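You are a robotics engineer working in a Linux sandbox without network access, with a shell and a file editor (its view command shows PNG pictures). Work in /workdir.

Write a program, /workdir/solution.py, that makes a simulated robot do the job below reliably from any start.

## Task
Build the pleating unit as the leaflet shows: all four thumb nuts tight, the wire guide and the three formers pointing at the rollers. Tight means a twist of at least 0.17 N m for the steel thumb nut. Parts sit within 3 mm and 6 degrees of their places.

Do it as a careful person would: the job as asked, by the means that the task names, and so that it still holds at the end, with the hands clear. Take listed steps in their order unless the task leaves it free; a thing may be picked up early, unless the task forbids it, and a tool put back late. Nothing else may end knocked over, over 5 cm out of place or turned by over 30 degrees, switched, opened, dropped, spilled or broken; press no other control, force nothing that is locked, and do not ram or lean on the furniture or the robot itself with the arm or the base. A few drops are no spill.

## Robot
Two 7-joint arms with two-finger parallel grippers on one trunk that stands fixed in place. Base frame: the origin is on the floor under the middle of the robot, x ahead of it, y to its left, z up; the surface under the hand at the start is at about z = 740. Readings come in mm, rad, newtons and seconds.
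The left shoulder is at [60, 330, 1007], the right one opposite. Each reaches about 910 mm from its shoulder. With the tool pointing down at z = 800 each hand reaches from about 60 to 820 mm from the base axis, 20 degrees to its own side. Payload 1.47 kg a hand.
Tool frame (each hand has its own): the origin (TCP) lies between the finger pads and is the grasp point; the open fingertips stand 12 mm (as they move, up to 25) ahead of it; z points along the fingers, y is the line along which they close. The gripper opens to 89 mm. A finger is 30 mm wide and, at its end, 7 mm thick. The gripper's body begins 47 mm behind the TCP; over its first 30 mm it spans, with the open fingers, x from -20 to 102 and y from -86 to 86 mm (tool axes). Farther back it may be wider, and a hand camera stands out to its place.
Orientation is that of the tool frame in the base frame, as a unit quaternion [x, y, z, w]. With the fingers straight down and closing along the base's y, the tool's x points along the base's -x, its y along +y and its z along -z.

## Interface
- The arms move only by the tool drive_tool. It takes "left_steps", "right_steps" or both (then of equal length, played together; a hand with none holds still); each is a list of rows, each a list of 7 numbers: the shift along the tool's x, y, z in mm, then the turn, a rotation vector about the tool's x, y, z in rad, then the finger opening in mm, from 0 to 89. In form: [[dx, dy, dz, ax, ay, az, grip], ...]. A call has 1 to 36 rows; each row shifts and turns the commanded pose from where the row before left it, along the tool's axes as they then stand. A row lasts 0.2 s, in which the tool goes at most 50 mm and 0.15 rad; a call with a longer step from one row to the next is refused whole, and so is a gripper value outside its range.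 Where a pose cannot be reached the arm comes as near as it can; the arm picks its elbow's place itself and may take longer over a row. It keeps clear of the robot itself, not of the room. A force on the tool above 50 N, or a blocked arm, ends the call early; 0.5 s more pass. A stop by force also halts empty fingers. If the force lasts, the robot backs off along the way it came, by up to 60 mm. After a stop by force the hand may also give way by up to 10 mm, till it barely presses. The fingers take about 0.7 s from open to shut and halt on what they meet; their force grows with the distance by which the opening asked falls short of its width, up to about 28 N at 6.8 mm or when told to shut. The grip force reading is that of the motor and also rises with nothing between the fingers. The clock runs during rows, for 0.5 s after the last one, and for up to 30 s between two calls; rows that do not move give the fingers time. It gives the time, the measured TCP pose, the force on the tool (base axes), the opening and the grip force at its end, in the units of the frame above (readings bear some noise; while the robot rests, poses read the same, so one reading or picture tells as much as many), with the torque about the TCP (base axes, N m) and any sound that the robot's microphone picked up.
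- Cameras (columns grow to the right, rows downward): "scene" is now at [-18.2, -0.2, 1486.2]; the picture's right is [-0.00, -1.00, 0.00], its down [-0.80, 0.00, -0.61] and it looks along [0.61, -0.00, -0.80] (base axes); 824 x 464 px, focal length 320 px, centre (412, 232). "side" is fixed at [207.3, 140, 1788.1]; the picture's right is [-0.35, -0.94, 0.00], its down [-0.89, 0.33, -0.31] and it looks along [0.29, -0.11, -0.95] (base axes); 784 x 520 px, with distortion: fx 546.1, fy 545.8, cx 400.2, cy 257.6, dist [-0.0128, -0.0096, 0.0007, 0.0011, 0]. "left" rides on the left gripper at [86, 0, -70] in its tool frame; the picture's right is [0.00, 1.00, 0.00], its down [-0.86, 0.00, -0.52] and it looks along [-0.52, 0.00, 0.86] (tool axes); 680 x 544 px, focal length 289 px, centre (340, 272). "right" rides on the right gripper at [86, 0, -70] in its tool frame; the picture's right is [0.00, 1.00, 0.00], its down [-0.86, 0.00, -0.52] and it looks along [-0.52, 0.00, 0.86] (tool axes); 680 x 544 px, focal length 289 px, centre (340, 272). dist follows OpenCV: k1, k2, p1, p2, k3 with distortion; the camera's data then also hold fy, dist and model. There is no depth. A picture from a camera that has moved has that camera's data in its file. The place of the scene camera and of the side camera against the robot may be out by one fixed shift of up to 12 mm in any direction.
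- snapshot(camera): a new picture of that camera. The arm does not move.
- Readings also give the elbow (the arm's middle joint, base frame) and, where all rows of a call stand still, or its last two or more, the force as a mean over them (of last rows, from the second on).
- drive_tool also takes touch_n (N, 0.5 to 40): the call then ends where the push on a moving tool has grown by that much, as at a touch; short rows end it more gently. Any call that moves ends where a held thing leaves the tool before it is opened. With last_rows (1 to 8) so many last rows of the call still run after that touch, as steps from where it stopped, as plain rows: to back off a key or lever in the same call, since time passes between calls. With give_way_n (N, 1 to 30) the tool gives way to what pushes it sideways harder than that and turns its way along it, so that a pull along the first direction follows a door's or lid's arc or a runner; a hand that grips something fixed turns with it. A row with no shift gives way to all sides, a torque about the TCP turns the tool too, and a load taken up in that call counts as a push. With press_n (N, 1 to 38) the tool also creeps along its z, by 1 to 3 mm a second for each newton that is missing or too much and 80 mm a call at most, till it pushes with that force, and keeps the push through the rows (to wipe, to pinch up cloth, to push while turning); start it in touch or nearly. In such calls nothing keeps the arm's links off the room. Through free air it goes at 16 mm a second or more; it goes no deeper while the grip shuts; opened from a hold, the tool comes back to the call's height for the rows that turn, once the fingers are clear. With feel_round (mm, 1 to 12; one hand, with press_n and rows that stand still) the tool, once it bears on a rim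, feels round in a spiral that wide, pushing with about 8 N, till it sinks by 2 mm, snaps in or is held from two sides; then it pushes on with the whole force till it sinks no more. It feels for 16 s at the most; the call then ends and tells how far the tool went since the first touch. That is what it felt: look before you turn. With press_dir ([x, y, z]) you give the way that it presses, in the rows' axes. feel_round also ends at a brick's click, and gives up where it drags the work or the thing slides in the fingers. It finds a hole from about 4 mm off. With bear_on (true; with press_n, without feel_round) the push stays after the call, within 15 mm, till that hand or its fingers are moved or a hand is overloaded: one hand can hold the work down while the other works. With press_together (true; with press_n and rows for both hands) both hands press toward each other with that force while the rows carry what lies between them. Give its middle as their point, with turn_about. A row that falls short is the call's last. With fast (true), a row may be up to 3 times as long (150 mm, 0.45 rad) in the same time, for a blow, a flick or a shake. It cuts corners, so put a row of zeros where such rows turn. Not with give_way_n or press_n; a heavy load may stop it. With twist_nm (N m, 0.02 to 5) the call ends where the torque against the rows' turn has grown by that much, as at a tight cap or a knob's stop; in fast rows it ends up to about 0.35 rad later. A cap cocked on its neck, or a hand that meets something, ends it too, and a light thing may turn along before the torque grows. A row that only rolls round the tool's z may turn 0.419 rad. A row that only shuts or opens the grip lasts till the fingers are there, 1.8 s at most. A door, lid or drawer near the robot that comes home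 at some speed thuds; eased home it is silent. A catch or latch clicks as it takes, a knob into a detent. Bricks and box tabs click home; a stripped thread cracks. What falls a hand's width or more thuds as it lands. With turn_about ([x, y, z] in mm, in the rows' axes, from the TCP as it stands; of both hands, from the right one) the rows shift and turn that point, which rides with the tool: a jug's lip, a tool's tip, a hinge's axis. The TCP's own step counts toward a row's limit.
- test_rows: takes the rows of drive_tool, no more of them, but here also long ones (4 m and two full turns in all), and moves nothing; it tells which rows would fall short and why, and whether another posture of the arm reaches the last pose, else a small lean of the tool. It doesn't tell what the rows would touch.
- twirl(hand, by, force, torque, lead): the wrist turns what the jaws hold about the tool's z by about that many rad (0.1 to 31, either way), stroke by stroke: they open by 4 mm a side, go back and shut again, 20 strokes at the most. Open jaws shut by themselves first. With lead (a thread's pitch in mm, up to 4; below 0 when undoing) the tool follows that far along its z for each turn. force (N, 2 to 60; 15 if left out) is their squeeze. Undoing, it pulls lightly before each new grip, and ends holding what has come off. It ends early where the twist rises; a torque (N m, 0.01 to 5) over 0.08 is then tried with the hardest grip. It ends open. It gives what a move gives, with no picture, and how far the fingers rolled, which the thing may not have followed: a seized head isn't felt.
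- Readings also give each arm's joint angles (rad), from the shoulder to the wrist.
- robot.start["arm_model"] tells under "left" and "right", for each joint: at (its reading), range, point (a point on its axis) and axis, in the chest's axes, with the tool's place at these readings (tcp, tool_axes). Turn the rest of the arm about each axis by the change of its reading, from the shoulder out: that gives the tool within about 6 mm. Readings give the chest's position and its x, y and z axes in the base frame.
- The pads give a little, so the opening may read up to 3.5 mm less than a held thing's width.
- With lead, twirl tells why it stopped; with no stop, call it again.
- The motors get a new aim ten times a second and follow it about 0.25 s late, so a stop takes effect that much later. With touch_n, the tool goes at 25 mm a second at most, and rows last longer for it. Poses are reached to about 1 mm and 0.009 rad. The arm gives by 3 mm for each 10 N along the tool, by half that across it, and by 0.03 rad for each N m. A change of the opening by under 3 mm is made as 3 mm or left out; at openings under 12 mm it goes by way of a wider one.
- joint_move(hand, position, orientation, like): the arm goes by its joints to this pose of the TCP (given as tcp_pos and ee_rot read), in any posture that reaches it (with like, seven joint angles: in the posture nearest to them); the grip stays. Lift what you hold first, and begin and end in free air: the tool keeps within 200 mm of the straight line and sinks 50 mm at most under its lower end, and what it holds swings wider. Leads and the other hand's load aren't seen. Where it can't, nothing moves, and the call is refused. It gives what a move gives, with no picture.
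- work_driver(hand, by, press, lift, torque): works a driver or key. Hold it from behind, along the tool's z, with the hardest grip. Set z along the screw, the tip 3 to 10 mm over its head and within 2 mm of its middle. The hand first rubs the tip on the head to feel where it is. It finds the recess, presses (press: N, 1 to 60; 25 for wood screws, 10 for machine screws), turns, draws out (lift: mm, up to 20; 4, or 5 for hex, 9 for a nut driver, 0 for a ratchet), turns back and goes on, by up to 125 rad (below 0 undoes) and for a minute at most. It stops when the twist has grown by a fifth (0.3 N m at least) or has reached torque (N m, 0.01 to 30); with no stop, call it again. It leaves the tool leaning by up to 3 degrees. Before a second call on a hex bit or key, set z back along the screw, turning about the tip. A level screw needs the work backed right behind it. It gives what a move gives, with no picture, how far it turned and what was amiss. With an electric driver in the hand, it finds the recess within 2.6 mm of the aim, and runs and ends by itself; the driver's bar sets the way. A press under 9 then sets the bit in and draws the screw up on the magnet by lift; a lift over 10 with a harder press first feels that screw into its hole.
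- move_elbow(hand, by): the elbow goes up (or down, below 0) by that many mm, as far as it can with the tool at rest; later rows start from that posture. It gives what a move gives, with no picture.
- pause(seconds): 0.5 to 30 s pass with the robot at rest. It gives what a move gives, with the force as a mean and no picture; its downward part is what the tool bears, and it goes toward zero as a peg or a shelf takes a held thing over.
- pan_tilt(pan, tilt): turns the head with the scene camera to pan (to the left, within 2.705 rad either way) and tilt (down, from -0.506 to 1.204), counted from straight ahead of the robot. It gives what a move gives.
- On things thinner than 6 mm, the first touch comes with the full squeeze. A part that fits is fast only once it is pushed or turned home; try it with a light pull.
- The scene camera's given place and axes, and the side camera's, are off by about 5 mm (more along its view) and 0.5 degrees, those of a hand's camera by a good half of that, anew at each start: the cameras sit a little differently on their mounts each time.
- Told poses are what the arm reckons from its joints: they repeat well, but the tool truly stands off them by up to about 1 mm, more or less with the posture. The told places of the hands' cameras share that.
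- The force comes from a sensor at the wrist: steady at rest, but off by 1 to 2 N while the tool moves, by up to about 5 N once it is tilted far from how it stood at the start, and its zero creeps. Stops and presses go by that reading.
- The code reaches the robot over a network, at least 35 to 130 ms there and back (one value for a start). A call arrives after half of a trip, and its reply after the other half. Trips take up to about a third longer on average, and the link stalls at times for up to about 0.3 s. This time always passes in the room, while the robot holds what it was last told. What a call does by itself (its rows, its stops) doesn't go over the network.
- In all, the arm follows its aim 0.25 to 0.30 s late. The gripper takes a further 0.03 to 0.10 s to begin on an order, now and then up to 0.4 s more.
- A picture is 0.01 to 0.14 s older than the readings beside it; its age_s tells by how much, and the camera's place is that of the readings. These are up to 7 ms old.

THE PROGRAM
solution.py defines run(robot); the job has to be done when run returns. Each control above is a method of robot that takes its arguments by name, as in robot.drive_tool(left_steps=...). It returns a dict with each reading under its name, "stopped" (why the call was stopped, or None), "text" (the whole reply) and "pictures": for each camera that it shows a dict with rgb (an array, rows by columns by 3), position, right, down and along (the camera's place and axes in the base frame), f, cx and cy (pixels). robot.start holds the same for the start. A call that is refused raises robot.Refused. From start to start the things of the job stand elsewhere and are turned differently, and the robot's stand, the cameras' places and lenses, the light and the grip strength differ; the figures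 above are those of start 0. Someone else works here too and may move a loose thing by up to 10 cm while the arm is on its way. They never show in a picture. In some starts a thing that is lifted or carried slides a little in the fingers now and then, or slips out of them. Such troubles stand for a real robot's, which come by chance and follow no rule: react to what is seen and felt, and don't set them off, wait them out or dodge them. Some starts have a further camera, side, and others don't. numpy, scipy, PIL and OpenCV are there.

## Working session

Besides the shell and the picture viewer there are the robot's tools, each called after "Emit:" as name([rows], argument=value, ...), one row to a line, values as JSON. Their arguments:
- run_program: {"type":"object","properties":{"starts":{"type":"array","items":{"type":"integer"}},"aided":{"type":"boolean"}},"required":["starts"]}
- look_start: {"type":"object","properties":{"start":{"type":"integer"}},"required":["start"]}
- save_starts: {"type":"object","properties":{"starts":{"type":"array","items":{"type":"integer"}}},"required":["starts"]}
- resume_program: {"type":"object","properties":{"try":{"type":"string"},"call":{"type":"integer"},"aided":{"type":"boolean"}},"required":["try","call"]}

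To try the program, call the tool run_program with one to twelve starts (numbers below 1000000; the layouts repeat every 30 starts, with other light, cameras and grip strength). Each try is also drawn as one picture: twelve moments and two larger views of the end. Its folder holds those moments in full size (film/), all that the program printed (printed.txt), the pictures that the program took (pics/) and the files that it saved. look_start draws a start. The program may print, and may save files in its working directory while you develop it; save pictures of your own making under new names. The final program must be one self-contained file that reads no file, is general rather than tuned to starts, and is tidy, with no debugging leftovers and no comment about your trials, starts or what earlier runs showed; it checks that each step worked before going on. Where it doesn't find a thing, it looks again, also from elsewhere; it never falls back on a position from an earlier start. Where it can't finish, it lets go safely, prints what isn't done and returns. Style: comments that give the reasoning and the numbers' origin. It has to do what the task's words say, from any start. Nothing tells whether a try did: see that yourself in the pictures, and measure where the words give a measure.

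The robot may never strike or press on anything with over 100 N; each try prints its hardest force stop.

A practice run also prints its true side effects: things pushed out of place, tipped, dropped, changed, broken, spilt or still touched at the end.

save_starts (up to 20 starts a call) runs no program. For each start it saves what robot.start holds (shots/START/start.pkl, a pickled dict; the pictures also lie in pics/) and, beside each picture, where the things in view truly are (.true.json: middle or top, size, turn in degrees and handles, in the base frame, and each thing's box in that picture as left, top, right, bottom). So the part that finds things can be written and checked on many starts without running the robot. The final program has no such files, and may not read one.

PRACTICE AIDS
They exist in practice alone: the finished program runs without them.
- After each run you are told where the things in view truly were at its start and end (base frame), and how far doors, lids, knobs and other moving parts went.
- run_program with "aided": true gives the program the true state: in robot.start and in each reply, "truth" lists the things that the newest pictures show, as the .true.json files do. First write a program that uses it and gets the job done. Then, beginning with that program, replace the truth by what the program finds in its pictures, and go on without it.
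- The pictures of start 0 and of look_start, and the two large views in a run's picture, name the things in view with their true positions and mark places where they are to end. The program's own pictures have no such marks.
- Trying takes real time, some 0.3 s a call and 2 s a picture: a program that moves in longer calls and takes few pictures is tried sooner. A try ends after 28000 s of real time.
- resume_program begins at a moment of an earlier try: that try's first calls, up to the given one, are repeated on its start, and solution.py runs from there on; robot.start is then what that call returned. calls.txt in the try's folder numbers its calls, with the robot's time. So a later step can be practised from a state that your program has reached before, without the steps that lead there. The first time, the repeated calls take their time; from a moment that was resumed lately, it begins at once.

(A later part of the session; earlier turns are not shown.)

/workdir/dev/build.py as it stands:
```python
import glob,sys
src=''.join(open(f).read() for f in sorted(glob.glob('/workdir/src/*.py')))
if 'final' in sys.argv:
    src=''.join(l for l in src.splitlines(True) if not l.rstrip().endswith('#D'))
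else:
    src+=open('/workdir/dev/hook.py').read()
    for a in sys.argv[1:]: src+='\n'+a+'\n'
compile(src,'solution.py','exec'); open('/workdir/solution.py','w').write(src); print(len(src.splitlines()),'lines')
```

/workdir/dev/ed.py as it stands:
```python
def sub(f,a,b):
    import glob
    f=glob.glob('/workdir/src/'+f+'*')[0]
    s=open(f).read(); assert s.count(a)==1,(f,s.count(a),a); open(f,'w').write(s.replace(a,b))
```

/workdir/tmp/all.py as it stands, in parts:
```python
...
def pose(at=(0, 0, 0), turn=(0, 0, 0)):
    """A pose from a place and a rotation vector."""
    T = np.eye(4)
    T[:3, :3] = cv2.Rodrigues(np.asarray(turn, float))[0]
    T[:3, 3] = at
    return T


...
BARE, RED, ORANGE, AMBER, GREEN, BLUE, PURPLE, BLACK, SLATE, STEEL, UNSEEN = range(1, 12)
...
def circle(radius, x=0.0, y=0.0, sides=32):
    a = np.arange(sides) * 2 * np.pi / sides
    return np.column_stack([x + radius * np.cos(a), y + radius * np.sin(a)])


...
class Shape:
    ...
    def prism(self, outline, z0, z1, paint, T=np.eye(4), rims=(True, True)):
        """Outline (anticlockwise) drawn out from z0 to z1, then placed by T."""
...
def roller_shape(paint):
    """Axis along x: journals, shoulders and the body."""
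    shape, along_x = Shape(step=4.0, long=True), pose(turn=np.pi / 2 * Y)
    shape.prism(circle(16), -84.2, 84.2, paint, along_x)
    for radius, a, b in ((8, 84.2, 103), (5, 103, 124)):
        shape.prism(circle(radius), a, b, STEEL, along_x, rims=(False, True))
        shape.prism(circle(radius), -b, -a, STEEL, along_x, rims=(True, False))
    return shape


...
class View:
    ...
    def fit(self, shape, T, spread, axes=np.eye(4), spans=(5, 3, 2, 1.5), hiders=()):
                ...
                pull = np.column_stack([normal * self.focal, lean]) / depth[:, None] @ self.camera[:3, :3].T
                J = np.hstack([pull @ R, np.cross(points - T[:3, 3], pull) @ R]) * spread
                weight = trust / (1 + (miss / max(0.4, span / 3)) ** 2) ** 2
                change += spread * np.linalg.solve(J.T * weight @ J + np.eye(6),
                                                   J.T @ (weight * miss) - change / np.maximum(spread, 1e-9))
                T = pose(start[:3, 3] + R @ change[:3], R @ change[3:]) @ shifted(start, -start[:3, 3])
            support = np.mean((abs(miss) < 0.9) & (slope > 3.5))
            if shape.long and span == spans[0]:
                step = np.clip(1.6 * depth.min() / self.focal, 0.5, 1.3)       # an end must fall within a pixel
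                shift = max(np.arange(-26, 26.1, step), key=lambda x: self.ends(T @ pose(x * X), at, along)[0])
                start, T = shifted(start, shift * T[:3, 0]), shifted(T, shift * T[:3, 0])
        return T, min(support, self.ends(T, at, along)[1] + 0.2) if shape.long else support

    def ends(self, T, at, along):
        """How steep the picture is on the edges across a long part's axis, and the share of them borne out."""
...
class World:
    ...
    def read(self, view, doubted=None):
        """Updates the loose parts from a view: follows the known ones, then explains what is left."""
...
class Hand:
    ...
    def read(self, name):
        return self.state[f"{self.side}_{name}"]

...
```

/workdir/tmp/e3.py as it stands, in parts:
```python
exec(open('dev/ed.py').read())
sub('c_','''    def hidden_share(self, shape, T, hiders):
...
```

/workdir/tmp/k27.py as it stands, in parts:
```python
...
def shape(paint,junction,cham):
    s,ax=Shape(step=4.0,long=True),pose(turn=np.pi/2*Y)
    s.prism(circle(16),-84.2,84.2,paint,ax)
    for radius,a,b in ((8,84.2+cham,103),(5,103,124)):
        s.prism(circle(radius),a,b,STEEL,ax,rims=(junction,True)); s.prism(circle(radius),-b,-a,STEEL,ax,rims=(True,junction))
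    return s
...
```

```bash
cd /workdir && cat src/a_head.py src/e_hand.py
```

```text
"""Builds the pleating unit as its leaflet shows.

Order: gold saddles, bare roller, black saddles, red roller, blue saddles, four
thumb nuts, then the three formers and the wire guide.

All seeing is done with the hand cameras, by laying models of the parts over the
pictures: colour gives a first guess, edges the exact pose. Units: mm, rad, N, s.
Poses are 4 x 4 matrices. Sizes of parts were measured in hand-camera pictures.
"""
import re
from dataclasses import dataclass, field
from functools import lru_cache
from itertools import cycle, islice, product

import cv2
import numpy as np
from scipy.optimize import least_squares
from scipy.spatial.transform import Rotation

TABLE = 740.0                # height of the table, from the task's description
SIDES = {"left": 1, "right": -1}
X, Y, Z = np.eye(3)


# ---------------------------------------------------------------- poses

def pose(at=(0, 0, 0), turn=(0, 0, 0)):
    """A pose from a place and a rotation vector."""
    T = np.eye(4)
    T[:3, :3] = cv2.Rodrigues(np.asarray(turn, float))[0]
    T[:3, 3] = at
    return T


def pose_of_axes(at, x, y, z):
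    T = np.eye(4)
    T[:3] = np.column_stack([x, y, z, at])
    return T


def inv(T):
    out = np.eye(4)
    out[:3, :3] = T[:3, :3].T
    out[:3, 3] = -T[:3, 3] @ T[:3, :3]
    return out


def apply(T, points):
    return np.asarray(points, float) @ T[:3, :3].T + T[:3, 3]


def shifted(T, by):
    """The pose moved along the base axes."""
    out = T.copy()
    out[:3, 3] += by
    return out


def at_height(T, z):
    return shifted(T, (z - T[2, 3]) * Z)


def rotvec(T):
    return Rotation.from_matrix(T[:3, :3]).as_rotvec()


def heading(v):
    return np.arctan2(v[1], v[0])


def wrap(turn):
    return (turn + np.pi) % (2 * np.pi) - np.pi


def unit(v):
    return v / (np.linalg.norm(v, axis=-1, keepdims=True) + 1e-12)


def distance(A, B):
    return np.linalg.norm(A[:3, 3] - B[:3, 3])


def angle(A, B):
    return np.arccos(np.clip((np.sum(A[:3, :3] * B[:3, :3]) - 1) / 2, -1, 1))


def downward(at, yaw):
    """Fingers straight down; at yaw 0 the camera is on the robot's side of the hand."""
    return pose(at, yaw * Z) @ np.diag([-1.0, 1, -1, 1])


# ---------------------------------------------------------------- moving a hand

TRAVEL = TABLE + 160         # TCP height at which fingers and a held part clear the studs by 20 mm
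WIDE = 89.0


class Trouble(Exception):
    """A step did not work; the job puts things in order and tries again."""


class Slipped(Trouble):
    """The held part has left the fingers."""


def between(A, B, share):
    """The pose that share of the way from A to B."""
    T = A @ pose(turn=share * rotvec(inv(A) @ B))
    T[:3, 3] = A[:3, 3] + share * (B[:3, 3] - A[:3, 3])
    return T


def lean_and_yaw(T):
    """A tool pose as a lean (rotation vector, level) from fingers-down, and the yaw before that lean."""
    axis = np.cross(-Z, T[:3, 2])
    lean = unit(axis) * np.arctan2(np.linalg.norm(axis), -T[2, 2])
    return lean, heading(-(pose(turn=-lean) @ T)[:3, 0])


def hand_boxes(T, opening):
    return [(T @ B, half) for B, half in finger_boxes(opening) + BODY_BOXES]


@lru_cache(maxsize=None)
def hand_corners(opening):
    signs = np.array(list(product((-1, 1), repeat=3)))
    return np.vstack([apply(B, signs * half) for B, half in hand_boxes(np.eye(4), opening)])


def lowest(tools, opening):
    """The height of the hand's lowest corner, for one tool pose or a stack of them."""
    return (tools[..., 2, :3] @ hand_corners(float(opening)).T).min(-1) + tools[..., 2, 3]


class Hand:
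    def __init__(self, robot, side, state):
        self.robot, self.side, self.sign = robot, side, SIDES[side]
        self.state = state       # the latest readings, shared by both hands
        self.shoulder = np.add(state["chest position"], robot.start["arm_model"][side]["point"][0])
        self.home = downward((360, 440 * self.sign, TABLE + 270), self.sign * np.pi / 2)
        self.aim = self.tool     # the commanded pose, which rows start from
        self.grip = WIDE
        self.mount = self.tint = self.plate = None
        self.held = self.hold = None     # the part in the fingers, and its pose in the tool frame
        self.parked = False

    def read(self, name):
        return self.state[f"{self.side}_{name}"]

    @property
    def tool(self):
        return pose(self.read("tcp_pos"), Rotation.from_quat(self.read("ee_rot")).as_rotvec())

    # ---- what the arm can do

    def bearing(self, T):
        """Direction from the shoulder to the wrist."""
        return heading(apply(T, (0, 0, -247)) - self.shoulder)

    def last_joint(self, T):
        """Joint 7 with the elbow up: it is at its end (3.05) when the camera faces the elbow."""
        return wrap(self.sign * (lean_and_yaw(T)[1] - self.bearing(T)) - np.pi)

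    def spare_reach(self, T):
        """From the arm model: the wrist lies 247 mm behind the TCP and 76 mm aside, 649 mm out at most."""
        x, y, z = apply(inv(T), self.shoulder)
        return 649 - np.hypot(np.hypot(x, y) - 76, z + 247)

    def reaches(self, T):
        """A quick judgement for planning; the bounds are those within which test_rows finds no fault."""
        outward, wrist = unit((T[:3, 3] - self.shoulder)[:2]), apply(T, (0, 0, -247))[:2]
        own_shoulder, other_hand = self.shoulder[:2], self.home[:2, 3] * (1, -1)
        return (self.spare_reach(T) > 5 and abs(self.last_joint(T)) < 2.55 and T[:2, 2] @ outward > -0.45
                and np.linalg.norm(wrist - own_shoulder) > 240 and np.linalg.norm(wrist - other_hand) > 230
                and (wrist[0] > 230 or self.sign * wrist[1] > 200))      # clear of the trunk

    def manages(self, poses):
        """Asks the arm whether it can follow these poses from the posture that it is in."""
        poses = poses[::-1][::len(poses) // 36 + 1][::-1]
        try:
            return self.robot.test_rows(**self.rows(poses))["text"].startswith("every row is in reach")
        except self.robot.Refused:
            return False

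    @property
    def wound_up(self):
        """Over many moves the arm can drift out of its elbow-up posture and toward its joints' ends."""
        joints = self.read("joint angles")
        return max(abs(joints[0]), abs(joints[2])) > 1.8 or abs(joints[6] - self.last_joint(self.tool)) > 0.8

    def drawn_in(self, T, reach):
        """The pose, moved level toward the shoulder till it is within that distance."""
        out = (T[:3, 3] - self.shoulder) * (1, 1, 0)
        return shifted(T, -unit(out) * max(0, np.linalg.norm(out) - reach))

    def within_reach(self, T):
        """The nearest pose to look from, if T itself is too far out."""
        poses = [self.drawn_in(T, reach) for reach in range(760, 500, -5)]
        return next((T for T in poses if self.spare_reach(T) > 8), poses[-1])

    def sweep(self, start, goal, joint, step):
        """Poses along a straight way; the hand turns the way that keeps joint 7 (now `joint`) in range."""
        (lean0, yaw0), (lean1, yaw1) = lean_and_yaw(start), lean_and_yaw(goal)
        joint = joint + wrap(self.last_joint(start) - joint)
        turn = self.sign * (self.last_joint(goal) - joint) + wrap(self.bearing(goal) - self.bearing(start))
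        turn += wrap(yaw1 - yaw0 - turn)
        if abs(wrap(turn)) < 0.1:
            turn = wrap(turn)
        # A row may go 50 mm and turn 0.15 rad; easing in and out peaks at 1.5 times the mean pace.
        count = max(distance(start, goal) / step, (abs(turn) + np.linalg.norm(lean1 - lean0)) / 0.14)
        count = int(1.5 * count) + 1
        t = np.arange(1, count + 1) / count
        return [shifted(pose(turn=lean0 + s * (lean1 - lean0)) @ downward((0, 0, 0), yaw0 + s * turn),
                        start[:3, 3] + s * (goal[:3, 3] - start[:3, 3])) for s in t * t * (3 - 2 * t)]

    def route(self, goals, step=48):
        poses, joint = [self.aim], self.read("joint angles")[6]
        for goal in goals:
            poses += self.sweep(poses[-1], goal, joint, step)
            joint = self.last_joint(goal)
        return poses[1:]

    # ---- commands

    def call(self, control, **arguments):
        try:
            reply = getattr(self.robot, control)(**arguments)
        except self.robot.Refused as refusal:
            raise Trouble(f"{control} was refused: {refusal}") from refusal
        self.state.update({k: v for k, v in reply.items() if k != "pictures"})
        self.parked = False
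        return reply["stopped"]

    def rows(self, poses):
        steps = [inv(A) @ B for A, B in zip([self.aim] + poses, poses)]
        return {f"{self.side}_steps": [[*np.round(S[:3, 3], 4).tolist(), *np.round(rotvec(S), 6).tolist(), self.grip]
                                       for S in steps]}

    def follow(self, poses, rest=0, **options):
        """Drives through the poses, a row each. Gives why it was stopped, or None."""
        poses = list(poses) + [poses[-1]] * rest
        for first in range(0, len(poses), 36):
            batch = poses[first:first + 36]
            stopped = self.call("drive_tool", **self.rows(batch), **options)
            miss = distance(batch[-1], self.tool)
            if not stopped and miss > 15 and "press_n" not in options:
                stopped = "it fell short"
            # The commanded pose isn't told. A stop resets it; in free air it is where the tool stands.
            self.aim = self.tool if stopped or miss > 5 and not options else batch[-1]
            if self.held and ("left the tool" in (stopped or "") or self.read("opening") < 8):
                name, self.held = self.held.kind.name, None
                raise Slipped(f"the {name} slipped out of the fingers")
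            if stopped:
                return stopped
        if not options:
            self.aim = between(self.aim, self.tool, 0.3)
        return None

    def go(self, *goals, rest=1):
        """A move through free air."""
        stopped = self.follow(self.route(goals), rest)
        if stopped:
            raise Trouble(f"the {self.side} hand was stopped on its way: {stopped}")

    def line(self, goal, step):
        count = int(np.ceil(max(distance(self.aim, goal) / step, angle(self.aim, goal) / 0.1, 1)))
        return [between(self.aim, goal, (i + 1) / count) for i in range(count)]

    def creep(self, by, force, step=5.0):
        """Shifts the hand slowly till it is there or touches. Gives how much of the way is left."""
        goal = shifted(self.aim, by)
        end = self.tool[:3, 3] + by
        stopped = self.follow(self.line(goal, step), touch_n=force)
        return max(0.01, (end - self.tool[:3, 3]) @ unit(by)) if stopped else 0.0

    def feel_round(self):
        """Pushes down lightly and searches in a small spiral till the held part sinks."""
        self.follow([self.aim] * 10, press_n=8, press_dir=(-self.tool[2, :3]).tolist(), feel_round=3)
        self.creep(-3 * Z, 0.5, step=0.5)        # a stop by touch takes the push off again
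        self.aim = self.tool

    def settle(self, goal, point):
        """Brings a point of the tool frame to its goal as exactly as the arm allows.

        The arm leaves out moves under about 1 mm, so each correction is made as a small detour.
        """
        for attempt in range(6):
            miss = apply(goal, point) - apply(self.tool, point)
            turn = angle(goal, self.tool)
            if np.linalg.norm(miss[:2]) < 0.25 + 0.06 * attempt and abs(miss[2]) < 1.2 and turn < 0.012:
                break
            end = self.aim @ inv(self.tool) @ goal if turn >= 0.012 else shifted(self.aim, miss)
            detour = shifted(end, (2.5, 2.5, 2.5))
            if self.follow(self.line(detour, 10) + [detour, end], rest=2):
                raise Trouble("the hand was stopped while lining up")

        self.grip = float(np.clip(opening, 0, WIDE))
        self.call("drive_tool", **{f"{self.side}_steps": [[0, 0, 0, 0, 0, 0, self.grip]]})

    def unwind(self):
        """Goes home by the joints, into the posture with the elbow up and joint 7 far from its ends."""
        # A move by the joints may sink by 50 mm, so it starts that much over the travelling height.
        up = at_height(self.aim, max(self.aim[2, 3], TRAVEL + 60))
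        routes = [self.route([T]) for T in (self.drawn_in(up, 520), self.within_reach(up), up)]
        if self.aim[2, 3] < TRAVEL + 55:
            self.follow(next(filter(self.manages, routes), routes[-1]))
        like = [-self.sign * self.bearing(self.home), -0.3, 0, 2.2, 0, 1.3, self.last_joint(self.home)]
        for _ in range(2):
            try:
                self.call("joint_move", hand=self.side, like=[float(q) for q in like],
                          position=self.home[:3, 3].tolist(),
                          orientation=Rotation.from_matrix(self.home[:3, :3]).as_quat().tolist())
                break
            except Trouble:      # the swing would be too wide: first as near as rows can bring it
                self.follow(self.route([self.home]))
        self.aim = self.tool

    def snap(self):
        picture = self.robot.snapshot(camera=self.side)["pictures"][self.side]
        return View(picture, self.tool[:3, 3], max(self.read("opening"), 0), self.mount, self.tint)
```

```bash
cd /workdir && cat src/g_job.py
```

```text
# ---------------------------------------------------------------- the job

THREAD_PITCH = 1.25          # M8
THREAD_LENGTH = 8.5          # a nut slides down its stud till this far over its seat
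TIGHT = 0.17                 # N m, from the task
TWIST = 0.26                 # asked of the wrist, which reads to about 0.04; the pads slip at about 0.3


class Job:
    def __init__(self, robot):
        self.robot = robot
        state = {k: v for k, v in robot.start.items() if k != "pictures"}
        self.hands = [Hand(robot, side, state) for side in SIDES]
        self.world = self.planner = None
        self.steps = build_order()       # the seats still empty, step by step
        self.stuck = 0                   # how often no grip was found
        self.round = cycle(self.lookouts())
        self.sides = cycle(np.pi * np.array([0.5, 1.0, 1.5, 0.75, 1.25, 0.3]))

    # ---- getting about

    def park(self, hand):
        """Out of the other hand's way, on its own side."""
        if not hand.parked:
            if self.world is not None:
                self.travel(hand, hand.home, alone=True)
            if self.world is None or hand.wound_up:
                hand.unwind()
            hand.parked = True

    def clear_way(self, hand, poses):
        obstacles = self.world.obstacles()
        for T in poses[::2]:
            boxes = hand_boxes(T, hand.grip if hand.held is None else hand.read("opening"))
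            if hand.held is not None:
                boxes += hand.held.kind.shape.boxes(T @ hand.hold)
            if hand.spare_reach(T) < 1 or clearance(boxes, obstacles) < 3:
                return False
        return True

    def travel(self, hand, goal, alone=False, rest=1):
        """From one pose in the air to another: straight, or by way of places nearer the shoulder."""
        for other in self.hands:
            if other is not hand and not alone:
                self.park(other)

        def inward(T, up):
            return at_height(hand.drawn_in(T, 560), max(T[2, 3], TRAVEL + up))

        for unwound in (False, True):
            start = hand.aim
            high = [at_height(T, max(T[2, 3], TRAVEL)) for T in (start, goal)]
            ways = [[], high[:1], high[1:], high, [high[0], inward(start, 0), inward(goal, 0), high[1]],
                    [inward(start, 20), inward(goal, 20)], [inward(start, 90), inward(goal, 90)]]
            for way in ways:     # the last one is over everything
                route = hand.route(way + [goal])
                if (way is ways[-1] or self.world is None or self.clear_way(hand, route)) and hand.manages(route):
                    return hand.go(*way, goal, rest=rest)
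            dbg("UNMANAGED", hand.side, goal[:3, 3], unwound, hand.read("joint angles"))  #D
            if not unwound:
                hand.unwind()
        raise Trouble(f"the {hand.side} hand finds no way")

    def go_look(self, hand, T, rest=1):
        hand.grip = WIDE
        try:
            self.travel(hand, hand.within_reach(T), rest=rest)
        except Trouble:          # a picture from where the hand stopped is of use too
            hand.follow([hand.aim], rest=2)

    def look(self, hand, doubted=None):
        view = hand.snap()
        self.world.read(view, doubted)
        dbg_view(self, hand, view)  #D
        return view

    def lookouts(self):
        """Places to look from, in the order tried. Each view covers about 700 x 400 mm."""
        for x, yaw, rows in ((580, 0.5, (66, 290)), (580, 1.5, (150, 400)), (580, 0.5, (490,)),
                             (420, 1.0, (100, 380)), (660, 0.25, (120, 400)), (420, 0.5, (-30, 200))):
            for hand in self.hands:
                for y in rows:
                    yield hand, downward((x, hand.sign * y, TABLE + 270), hand.sign * yaw * np.pi)

    # ---- finding things

    def survey(self):
        """Finds the plate, calibrates both cameras on it, and lists the parts."""
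        for hand in self.hands:
            self.park(hand)
        views, plate = {hand: [] for hand in self.hands}, None
        for count, (hand, T) in enumerate(self.lookouts(), 1):
            self.go_look(hand, T)
            views[hand].append(hand.snap())
            plate = find_plate(sum(views.values(), [])) if count >= 4 else None
            if plate is not None:
                break
        else:
            raise Trouble("the base plate was not found")
        for hand in reversed(self.hands):
            hand.tint = np.median([v.tint for v in views[hand]], 0)
            inward = unit((hand.shoulder - plate[:3, 3]) * (1, 1, 0))
            for yaw, height in ((0.5, 175), (0.85, 200), (1.15, 170), (1.5, 190)):
                T = downward(plate[:3, 3] + 70 * inward + height * Z, hand.sign * yaw * np.pi)
                self.go_look(hand, T @ pose((-35, 0, 0)), rest=2)
                views[hand].append(hand.snap())
            hand.mount, hand.plate, miss = calibrate(views[hand], plate)
            dbg("calibrated", hand.side, hand.mount[:3, 3], rotvec(hand.mount) * 1e3, hand.plate[:2, 3], rotvec(hand.plate)[2] * 1e3, miss)  #D
            if miss > 0.5:
                raise Trouble(f"the {hand.side} camera's pictures of the plate don't agree")
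            for view in views[hand]:
                view.set_mount(hand.mount)
        plate = between(self.hands[0].plate, self.hands[1].plate, 0.5)
        views = sorted(sum(views.values(), []), key=lambda v: -v.eye[2])
        self.world = World(plate, find_leaflet(views, plate))
        for view in views:
            self.world.read(view)
        self.planner = Planner(self.world, self.hands)
        dbg_world(self)  #D

    def find(self, kind, wanted):
        """Looks round till that many loose parts of the kind are known; after ten looks, one will do."""
        for count in range(2 * len(list(self.lookouts()))):
            if len(self.world.of_kind(kind)) >= (wanted if count < 10 else 1):
                return self.world.of_kind(kind)
            if count >= 6:       # it should have shown by now, so it may have been knocked over
                self.world.dropped.add(kind)
            hand, T = next(self.round)
            self.go_look(hand, T)
            self.look(hand)
        raise Trouble(f"no {kind.name} is to be seen")

    def inspect(self, part):
        """Looks at a part that there seems to be no grip for, from another side each time."""
        hand = min(self.hands, key=lambda h: np.linalg.norm(part.T[:3, 3] - h.shoulder))
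        above = at_height(downward(part.T[:3, 3], hand.sign * next(self.sides)), TRAVEL + 20)
        self.go_look(hand, hand.drawn_in(above, 600))
        self.look(hand, doubted=part)
        self.world.forget(part)

    # ---- taking up and setting down

    def see_again(self, plan):
        """Finds the part afresh from just over it. False if it doesn't lie as the plan has it."""
        hand, kind, planned = plan.hand, plan.part.kind, plan.part.T
        hand.grip = WIDE
        if hand.wound_up:
            dbg("WOUND", hand.side, hand.read("joint angles"), hand.last_joint(hand.tool))  #D
            self.park(hand)
        self.travel(hand, backed_off(planned @ plan.G))
        view = self.look(hand, doubted=plan.part)
        for part in self.world.of_kind(kind):
            T = nearest_twin(kind, part.T, planned)
            dbg("   again", T[:3, 3] - planned[:3, 3], angle(T, planned), part.quality, part.propped, part.view is view)  #D
            if part.view is view and distance(T, planned) < 15 and angle(T, planned) < 0.2:
                plan.part, part.T = part, T
                if not hand.manages(hand.line(T @ plan.G, 25)):
                    raise Trouble(f"the {hand.side} hand can't get down to the {kind.name}")
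                return self.planner.has_room(plan)
        self.world.forget(plan.part)
        self.planner.failed.append((hand, planned @ plan.G))
        return False

    def close_on(self, plan, part):
        """Takes the part, from a pose just short of it, and lifts it clear."""
        hand, tool = plan.hand, part.T @ plan.G
        # Someone may move things meanwhile, so the last stretch is made by touch.
        if hand.follow(hand.line(tool, 5), touch_n=7) and distance(hand.tool, tool) > 2.5:
            raise Trouble(f"the fingers met something on their way to the {part.kind.name}")
        # The pads centre the part and square it; along them it stays where it lay.
        hand.hold = inv(plan.G)
        hand.hold[[0, 2], 3] = (inv(hand.tool) @ part.T)[[0, 2], 3]
        opening = hand.grip
        hand.set_grip(0)
        dbg("gripped", part.kind.name, hand.read("opening"), plan.grip.width, (inv(tool) @ hand.tool)[:3, 3], hand.read("wrist_force"))  #D
        closed = -4.5 < hand.read("opening") - plan.grip.width < (2 if plan.grip.square else 6)
        if closed and plan.grip.square:
            # Down here a neighbour may hide a small part, which is looked at again in the air.
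            # But a roller that was moved along its axis is as wide as ever, and mustn't be lifted by its end.
            closed = self.see_hold(hand, hand.snap(), part.kind, part.propped) or part.kind.family != "roller"
        if not closed:
            hand.set_grip(opening)
            raise Trouble(f"the fingers did not close properly on the {part.kind.name}")
        hand.held = part

    def pick(self, plan):
        hand, tool = plan.hand, plan.part.T @ plan.G
        hand.grip = plan.opening
        hand.follow(hand.line(backed_off(tool), 20), rest=2)
        hand.go(tool @ pose((0, 0, -55)))
        self.close_on(plan, plan.part)
        self.world.forget(plan.part)
        # Straight up at first; on the plate all the way, since the part may have fallen over a stud.
        up, clear = at_height(hand.aim, TRAVEL), shifted(backed_off(tool), 5 * Z)
        if self.world.on_plate(plan.part.T) and hand.reaches(up):
            hand.go(up, rest=0)
        else:
            hand.go(shifted(hand.aim, 20 * Z), clear, rest=0)
        dev_drop(self, plan)  #D

    def see_hold(self, hand, view, kind, slipped):
        """Measures how the part sits between the pads, where it can slide and swivel. False if it isn't seen."""
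        pads = pose((0, 0, tip_reach(view.opening) - 6))
        asides, sags, swivels = (0, -2.5, 2.5), (0,), (0,)
        if slipped:
            sags, swivels = (0, 3, 6, -3), (0, -0.1, 0.1, -0.2, 0.2)
        if kind.family == "roller":
            asides, swivels = (0,), 0.35 * np.array(swivels)
        guesses = [view.tool @ pads @ pose((x, 0, z), a * Y) @ inv(pads) @ hand.hold
                   for x in asides for z in sags for a in swivels]
        before = view.tool @ hand.hold

        def handicap(T):
            # One picture hardly tells a sag from a shift aside, but a part that slides goes down.
            by = T[:3, 3] - before[:3, 3]
            aside = np.linalg.norm(by[:2]) * (kind.family != "roller")
            moved = slipped and (distance(T, before) > 1.2 or angle(T, before) > 0.03)
            return 0.06 * moved + 0.04 * aside + 0.006 * abs(by[2]) + 0.02 * max(by[2], 0) + 0.4 * angle(T, before)

        T, support, right = view.best_fit(kind.shape, guesses, handicap, (1, 0.3, 0.5, 0.002, 0.012, 0.002), view.tool)
        seen = support > 0.65 or support > 0.5 and right > 0.2       # steel may mirror the dark hand
        hold = inv(view.tool) @ T
        dbg("hold", hold[:3, 3] - hand.hold[:3, 3], rotvec(hold @ inv(hand.hold)) * 1e3, support, *dbg_hold(hand, kind, T))  #D
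        dbg_fit(view, [(kind.shape, T)])  #D
        if seen:
            hand.hold = hold
        return seen

    def let_go(self, hand, spare):
        hand.held = None
        hand.set_grip(hand.read("opening") + spare)

    def put_down(self, hand, tool):
        """Lowers the held part by touch till the tool is at that pose, and leaves it there."""
        self.travel(hand, backed_off(tool), rest=0)
        hand.go(shifted(tool, 30 * Z))
        if not hand.creep(-23 * Z, 5):
            hand.creep(-10 * Z, 4, step=1.5)
        self.let_go(hand, 6)
        hand.follow([hand.aim], rest=3)      # between the fingers a round part comes to rest and can't roll off
        self.let_go(hand, 6)
        self.withdraw(hand)

    def withdraw(self, hand):
        """Backs the empty hand off along its fingers, and looks at what it left."""
        hand.follow(hand.line(backed_off(hand.aim), 25))
        hand.set_grip(WIDE)
        return self.look(hand)

    # ---- fitting

    def see_plate(self, hand, view):
        """The plate's pose as this picture has it. Against that, the camera's own errors mostly cancel."""
        hiders = self.world.hiders()
        if hand.held:
            hiders.append((hand.held.kind.shape, view.tool @ hand.hold))
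        plate, support = view.fit(PLATE, hand.plate, (1, 1, 0, 0, 0, 0.004), spans=(4, 2, 1.5), hiders=hiders)
        dbg("plate", plate[:2, 3] - hand.plate[:2, 3], (rotvec(plate) - rotvec(hand.plate))[2] * 1e3, support)  #D
        return plate if support > 0.4 else hand.plate

    def line_up(self, plan):
        """Brings the held part 4 mm over its studs or peg. Gives the pose that it is to end in."""
        hand, seat = plan.hand, plan.seat
        over = shifted(hand.plate @ plan.seated @ inv(hand.hold), (seat.entry + 12) * Z)
        if distance(hand.aim, at_height(over, hand.aim[2, 3])) < 8:
            hand.go(at_height(hand.aim, over[2, 3]), over, rest=2)
        else:
            self.travel(hand, over, rest=2)
        view = hand.snap()
        if not self.see_hold(hand, view, seat.kind, slipped=True):
            raise Trouble(f"the {seat.name} is not to be seen between the fingers")
        target = self.see_plate(hand, view) @ plan.seated
        goal = shifted(target @ inv(hand.hold), (seat.entry + 4) * Z)
        if angle(inv(plan.G), hand.hold) > 0.25 or not hand.reaches(goal):
            raise Trouble(f"the {seat.name} has swivelled too far in the fingers")
        goal = shifted(goal, DEV_OFFSET)  #D
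        hand.settle(goal, hand.hold[:3, 3])
        dbg("settled", apply(hand.tool, hand.hold[:3, 3]) - target[:3, 3], rotvec(hand.tool @ inv(goal)) * 1e3)  #D
        return target

    def lower(self, plan, target, feel):
        """Lowers the lined-up part onto its studs or peg. False if it is caught on the way."""
        hand, seat, family = plan.hand, plan.seat, plan.seat.kind.family
        end = THREAD_LENGTH if family == "nut" else plan.drop

        def height():
            return (hand.tool @ hand.hold)[2, 3] - target[2, 3]

        def down():
            # Slowly past the top of the stud or peg, briskly along it, slowly onto the seat.
            for level, force, step in ((seat.entry - 6, 5, 1), (end + 7, 10, 5), (end if plan.drop else end - 2, 6, 1)):
                if height() > level + 1.5:
                    hand.creep((level - height()) * Z, force, step)
                    dbg("   down to", level, "height", height(), hand.read("wrist_force"), hand.read("torque"))  #D
                if height() > max(level, end) + (5 if family == "saddle" and level <= end else 2.5):
                    return False
            return True

        if down():
            return True
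        if not feel or family == "roller":
            return False
        hand.feel_round()
        dbg("   felt", height(), hand.state["text"][-300:])  #D
        return down()

    def tighten(self, plan, height):
        """Turns a nut, which is that far over its seat, till it is tight. One call makes three turns."""
        hand, tool = plan.hand, plan.hand.plate @ plan.goal
        if SKIP_TWIRL: return True  #D
        for _ in range(6):
            # The tool creeps over the strokes, so it is set on the stud's axis anew for each call.
            over = shifted(tool, max(height, 0.5) * Z)
            hand.grip = plan.grip.width + 12
            hand.follow(hand.route([shifted(over, 8 * Z)]))
            hand.follow(hand.line(over, 4), touch_n=7)
            hand.settle(over, (0, 0, 0))
            stopped = hand.call("twirl", hand=hand.side, by=31, lead=THREAD_PITCH, torque=TWIST)
            hand.aim, hand.grip = hand.tool, hand.read("opening")
            dbg("twirl", hand.tool[:3, 3] - tool[:3, 3], hand.state["fingers rolled"], hand.state["strokes"], *dbg_hold(hand, NUT, hand.plate @ plan.seated))  #D
            height -= hand.state["fingers rolled"] * THREAD_PITCH / (2 * np.pi)
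            slipped = re.search(r"at about ([\d.]+) N m", stopped or "")
            if "torque asked for" in (stopped or "") or slipped and float(slipped[1]) > TIGHT + 0.04:
                return True
        return False

    def see_seat(self, plan):
        """Looks at the seat from above. Gives the part's pose and how high it rides, or None if it isn't there."""
        hand, shape = plan.hand, plan.seat.kind.shape
        hand.follow(hand.line(at_height(hand.aim, max(hand.aim[2, 3], TRAVEL)), 25))
        self.go_look(hand, at_height(hand.plate @ plan.goal, TRAVEL + 10), rest=3)
        view = hand.snap()
        plate = self.see_plate(hand, view)
        target = plate @ plan.seated
        hiders = [(PLATE, plate)] + [(p.kind.shape, plate @ inv(self.world.plate) @ p.T) for p in self.world.fitted]
        guesses = [shifted(target, up * Z) for up in np.arange(0, plan.seat.entry + 3, 3)]
        T, support, right = view.best_fit(shape, guesses, lambda T: 0.01 * min(3, distance(T, target)),
                                          (0.5, 0.5, 2, 0.02, 0.02, 0.02), target, hiders)
        rise = (shape.corners(T) - shape.corners(target))[:, 2].max()
        dbg("seat", plan.seat.name, T[:3, 3] - target[:3, 3], rise, support, *dbg_hold(hand, plan.seat.kind, T))  #D
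        dbg_fit(view, [(shape, T)])  #D
        if SKIP_TWIRL and plan.seat.kind is NUT: rise -= 8.5  #D
        # From above, a roller's height shows poorly. But it can only ride high if it is off along its axis.
        if plan.seat.kind.family == "roller" and rise < 6 and np.linalg.norm((T - target)[:2, 3]) < 1.3:
            rise = 0.0
        return (T, rise) if support > 0.5 and right > 0.2 else None

    def insert(self, plan):
        """Brings the held part into its seat and sees that it is there."""
        hand, seat, tight = plan.hand, plan.seat, False
        for attempt in range(5):
            try:
                if hand.held:
                    if not self.lower(plan, self.line_up(plan), feel=attempt > 0):
                        continue
                    self.let_go(hand, 8)
                    tight = seat.kind is NUT and self.tighten(plan, THREAD_LENGTH)
            except Slipped:
                dbg("SLIPPED", hand.tool[:3, 3])  #D
                if distance(at_height(hand.tool, TABLE), at_height(hand.plate @ plan.goal, TABLE)) > 25:
                    raise        # else it may have fallen right onto its studs
            seen = self.see_seat(plan)
            if seen is None:
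                raise Trouble(f"the {seat.name} is not in its place")
            T, rise = seen
            if rise < 2.8 and (tight or seat.kind is not NUT):
                self.world.fitted.append(Part(seat.kind, self.world.plate @ plan.seated))
                return
            if seat.kind is NUT:
                tight = self.tighten(plan, rise)
            else:                # it is caught on something: lift it off and set it in again
                hand.grip = plan.grip.width + 9
                hand.follow(hand.line(shifted(T @ plan.G, max(30, plan.drop) * Z), 20), rest=4)
                self.close_on(plan, Part(seat.kind, shifted(T, plan.drop * Z * (rise < plan.drop)), True))
        raise Trouble(f"the {seat.name} does not go into its place")

    def recover(self, plan):
        """After trouble: puts a held part back where it was taken from, and frees the hand."""
        hand = plan.hand
        for _ in range(3):
            try:
                if hand.held:
                    hand.follow(hand.line(at_height(hand.aim, max(TRAVEL, hand.aim[2, 3])), 15))
                    self.put_down(hand, plan.part.T @ plan.G)
                else:
                    self.withdraw(hand)
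                return
            except Slipped:
                pass
            except Trouble:      # the arm may have worked itself into an awkward posture
                hand.unwind()
        raise Trouble(f"the {hand.side} hand could not be freed")

    # ---- the whole job

    def choose(self, seats):
        """The next move: a part to a seat, or to a better place on the table. None if there is no grip."""
        kind = seats[0].kind
        parts = self.find(kind, len(seats))
        fallen = [p for p in parts if self.world.on_plate(p.T)]      # there it is in the way
        for group in filter(None, (fallen, parts)):
            plan = self.planner.direct(group, seats) or self.planner.relay(group, seats)
            if plan:
                return plan
        dbg("NOPLAN", [(p.T[:3, 3].round(), p.kind.turns(p.T), p.propped, p.quality) for p in parts])  #D
        self.stuck += 1
        if self.stuck % 3 == 0:  # looking again hasn't helped, so a neighbour has to make room
            others = [p for p in self.world.loose if p.kind is not kind and distance(p.T, parts[0].T) < 130]
            for other in sorted(others, key=lambda p: distance(p.T, parts[0].T)):
                plan = self.planner.relay([other], [s for step in self.steps for s in step if s.kind is other.kind])
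                if plan:
                    return plan
        self.inspect(parts[self.stuck % len(parts)])
        return None

    def work(self, seats):
        """One move toward filling one of the seats. Gives the plan if it did."""
        plan = self.choose(seats)
        if plan is None:
            return None
        dbg_plan(plan)  #D
        try:
            if self.see_again(plan):
                self.pick(plan)
                if plan.seat:
                    self.insert(plan)
                    return plan
                self.put_down(plan.hand, plan.goal)
        except Trouble as trouble:
            dbg("TROUBLE", trouble)  #D
            self.planner.failed.append((plan.hand, plan.part.T @ plan.G))
            if plan.part not in self.world.loose:        # it has been lifted, so it may have tumbled
                self.world.dropped.add(plan.part.kind)
            self.recover(plan)
        return None

    def go_over(self, plan):
        """Tries a fitted nut once more, as tightening its neighbour may have eased it."""
        hand = plan.hand
        self.travel(hand, hand.within_reach(at_height(hand.plate @ plan.goal, TRAVEL)))
        if not self.tighten(plan, 0):
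            raise Trouble(f"the {plan.seat.name} does not get tight")
        hand.follow(hand.line(at_height(hand.aim, TRAVEL), 25))

    def build(self):
        self.survey()
        if STOP_AFTER_SURVEY: return  #D
        for seats in self.steps:
            if DEV_ONLY and seats[0].kind.family not in DEV_ONLY: continue  #D
            done = []
            # A tumbled part takes up to three moves and as many looks, and it may fall again and again.
            for _ in range(30 + 10 * len(seats)):
                plan = self.work(seats)
                if plan:
                    seats.remove(plan.seat)
                    done.append(plan)
                if not seats:
                    break
            else:
                raise Trouble(f"the {seats[0].name} could not be fitted")
            for plan in done[:-1]:
                if plan.seat.kind is NUT:
                    self.go_over(plan)

    def leave(self):
        """Sets down what is still held and takes both hands away from the work."""
        for hand in self.hands:
            try:
                if hand.held:
                    self.put_down(hand, hand.held.T @ inv(hand.hold))
                self.park(hand)
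            except Trouble as trouble:
                print(f"The {hand.side} hand could not be taken clear: {trouble}.")


def run(robot):
    job = Job(robot)
    try:
        job.build()
    except Trouble as trouble:
        missing = [seat.name for seats in job.steps for seat in seats]
        print(f"Not finished: {trouble}. Not fitted: {', '.join(missing)}.")
    finally:
        job.leave()
```

```bash
cd /workdir && python - <<'E'
exec(open('dev/ed.py').read())
sub('b_',"""        shape.prism(circle(radius), a, b, STEEL, along_x, rims=(False, True))
        shape.prism(circle(radius), -b, -a, STEEL, along_x, rims=(True, False))
""","""        shape.prism(circle(radius), a, b, STEEL, along_x).prism(circle(radius), -b, -a, STEEL, along_x)
""")
sub('c_',"""                step = np.clip(1.6 * depth.min() / self.focal, 0.5, 1.3)       # an end must fall within a pixel
                shift = max(np.arange(-26, 26.1, step), key=lambda x: self.ends(T @ pose(x * X), at, along)[0])
""","""                # An end must fall within a pixel. One step of a roller looks much like the next,
                # so a shift far beyond the expected has to fit clearly better.
                shifts = np.arange(-26, 26.1, np.clip(1.6 * depth.min() / self.focal, 0.5, 1.3))
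                scores = np.array([self.ends(T @ pose(x * X), at, along)[0] for x in shifts])
                shift = shifts[np.argmax(scores * np.where(abs(shifts) > max(4, 4 * spread[0]), 0.7, 1))]
""")
E
python dev/build.py && cat tmp/k6.py && cat tmp/k10.py && ls runs | tail -30
```

```text
2035 lines
exec(open('dev/lib.py').read())
import re,io
_LOG=io.StringIO(); E={}; rng=np.random.default_rng(0)
for run in sys.argv[1:]:
    job,V,rec=calib(run); prev=None
    L=open(f'runs/{run}/log.txt').read().splitlines(); grip=False
    for l in L:
        if 'gripped' in l: grip=True
        m=re.match(r'\[(\d+) t=\d+\] hold',l)
        if not m: continue
        n=int(m[1]); v=V[n](); hand=[h for h in job.hands if h.side==rec[n-1][1]['camera']][0]
        tip=apply(v.tool,(0,0,20))
        t=min(truth_at(rec,n),key=lambda t:np.linalg.norm(t['centre']-tip)); kind,T=truthT(t)
        first,grip=grip,False
        if t['tilt']>2 and kind.family!='roller': continue
        if kind.family=='former': T=at_height(T,t['foot_top_z'][0])
        e=inv(v.tool)@T
        if first:
            hand.hold=e.copy(); hand.hold[1,3]=0; hand.hold[0,3]+=rng.normal()*.5; ok=job.see_hold(hand,v,kind,False); d=hand.hold[:3,3]-e[:3,3]; prev=hand.hold.copy(); e0=e
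            E.setdefault((kind.name,'grip'),[]).append(d)
            if not ok or np.linalg.norm(d)>1.7: print(run,n,kind.name,'grip',ok,d,_LOG.getvalue().splitlines()[-2][-12:])
            continue
        if prev is None or distance(e,e0)>2: print(run,n,'true slide',e[:3,3]-e0[:3,3])
        for dz in (0,-3):
            hand.hold=inv(v.tool)@shifted(v.tool@prev,-dz*Z)
            ok=job.see_hold(hand,v,kind,True); d=hand.hold[:3,3]-prev[:3,3]
            E.setdefault((kind.name,dz),[]).append(d)
            if not ok or np.linalg.norm(d)>1.2 or angle(hand.hold,prev)>.03: print(run,n,kind.name,dz,ok,d,round(angle(hand.hold,prev),2),_LOG.getvalue().splitlines()[-2][-12:])
for k,e in sorted(E.items(),key=str):
    if k[1]!=-3: print(k,len(e),np.mean(e,0),np.std(e,0))
exec(open('dev/lib.py').read())
for run in sys.argv[1:]:
    job,V,rec=calib(run); t0=time.time(); W=world_at(job,V)
    print(run,compare(W,list({(t['name'],tuple(t['centre'])):t for r in rec[:28] for t in r[2].get('truth') or []}.values())),round(time.time()-t0))
007_start7
007_start8
007_start9
008_start3
009_start3
010_start3
011_start0
011_start1
012_start0
012_start10
012_start5
012_start8
013_start0
013_start27
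013_start5
013_start8
014_start10
014_start14
014_start16
014_start27
015_start1
015_start2
016_start10
016_start14
016_start16
016_start27
017_start1
017_start2
017_start3
017_start44
```

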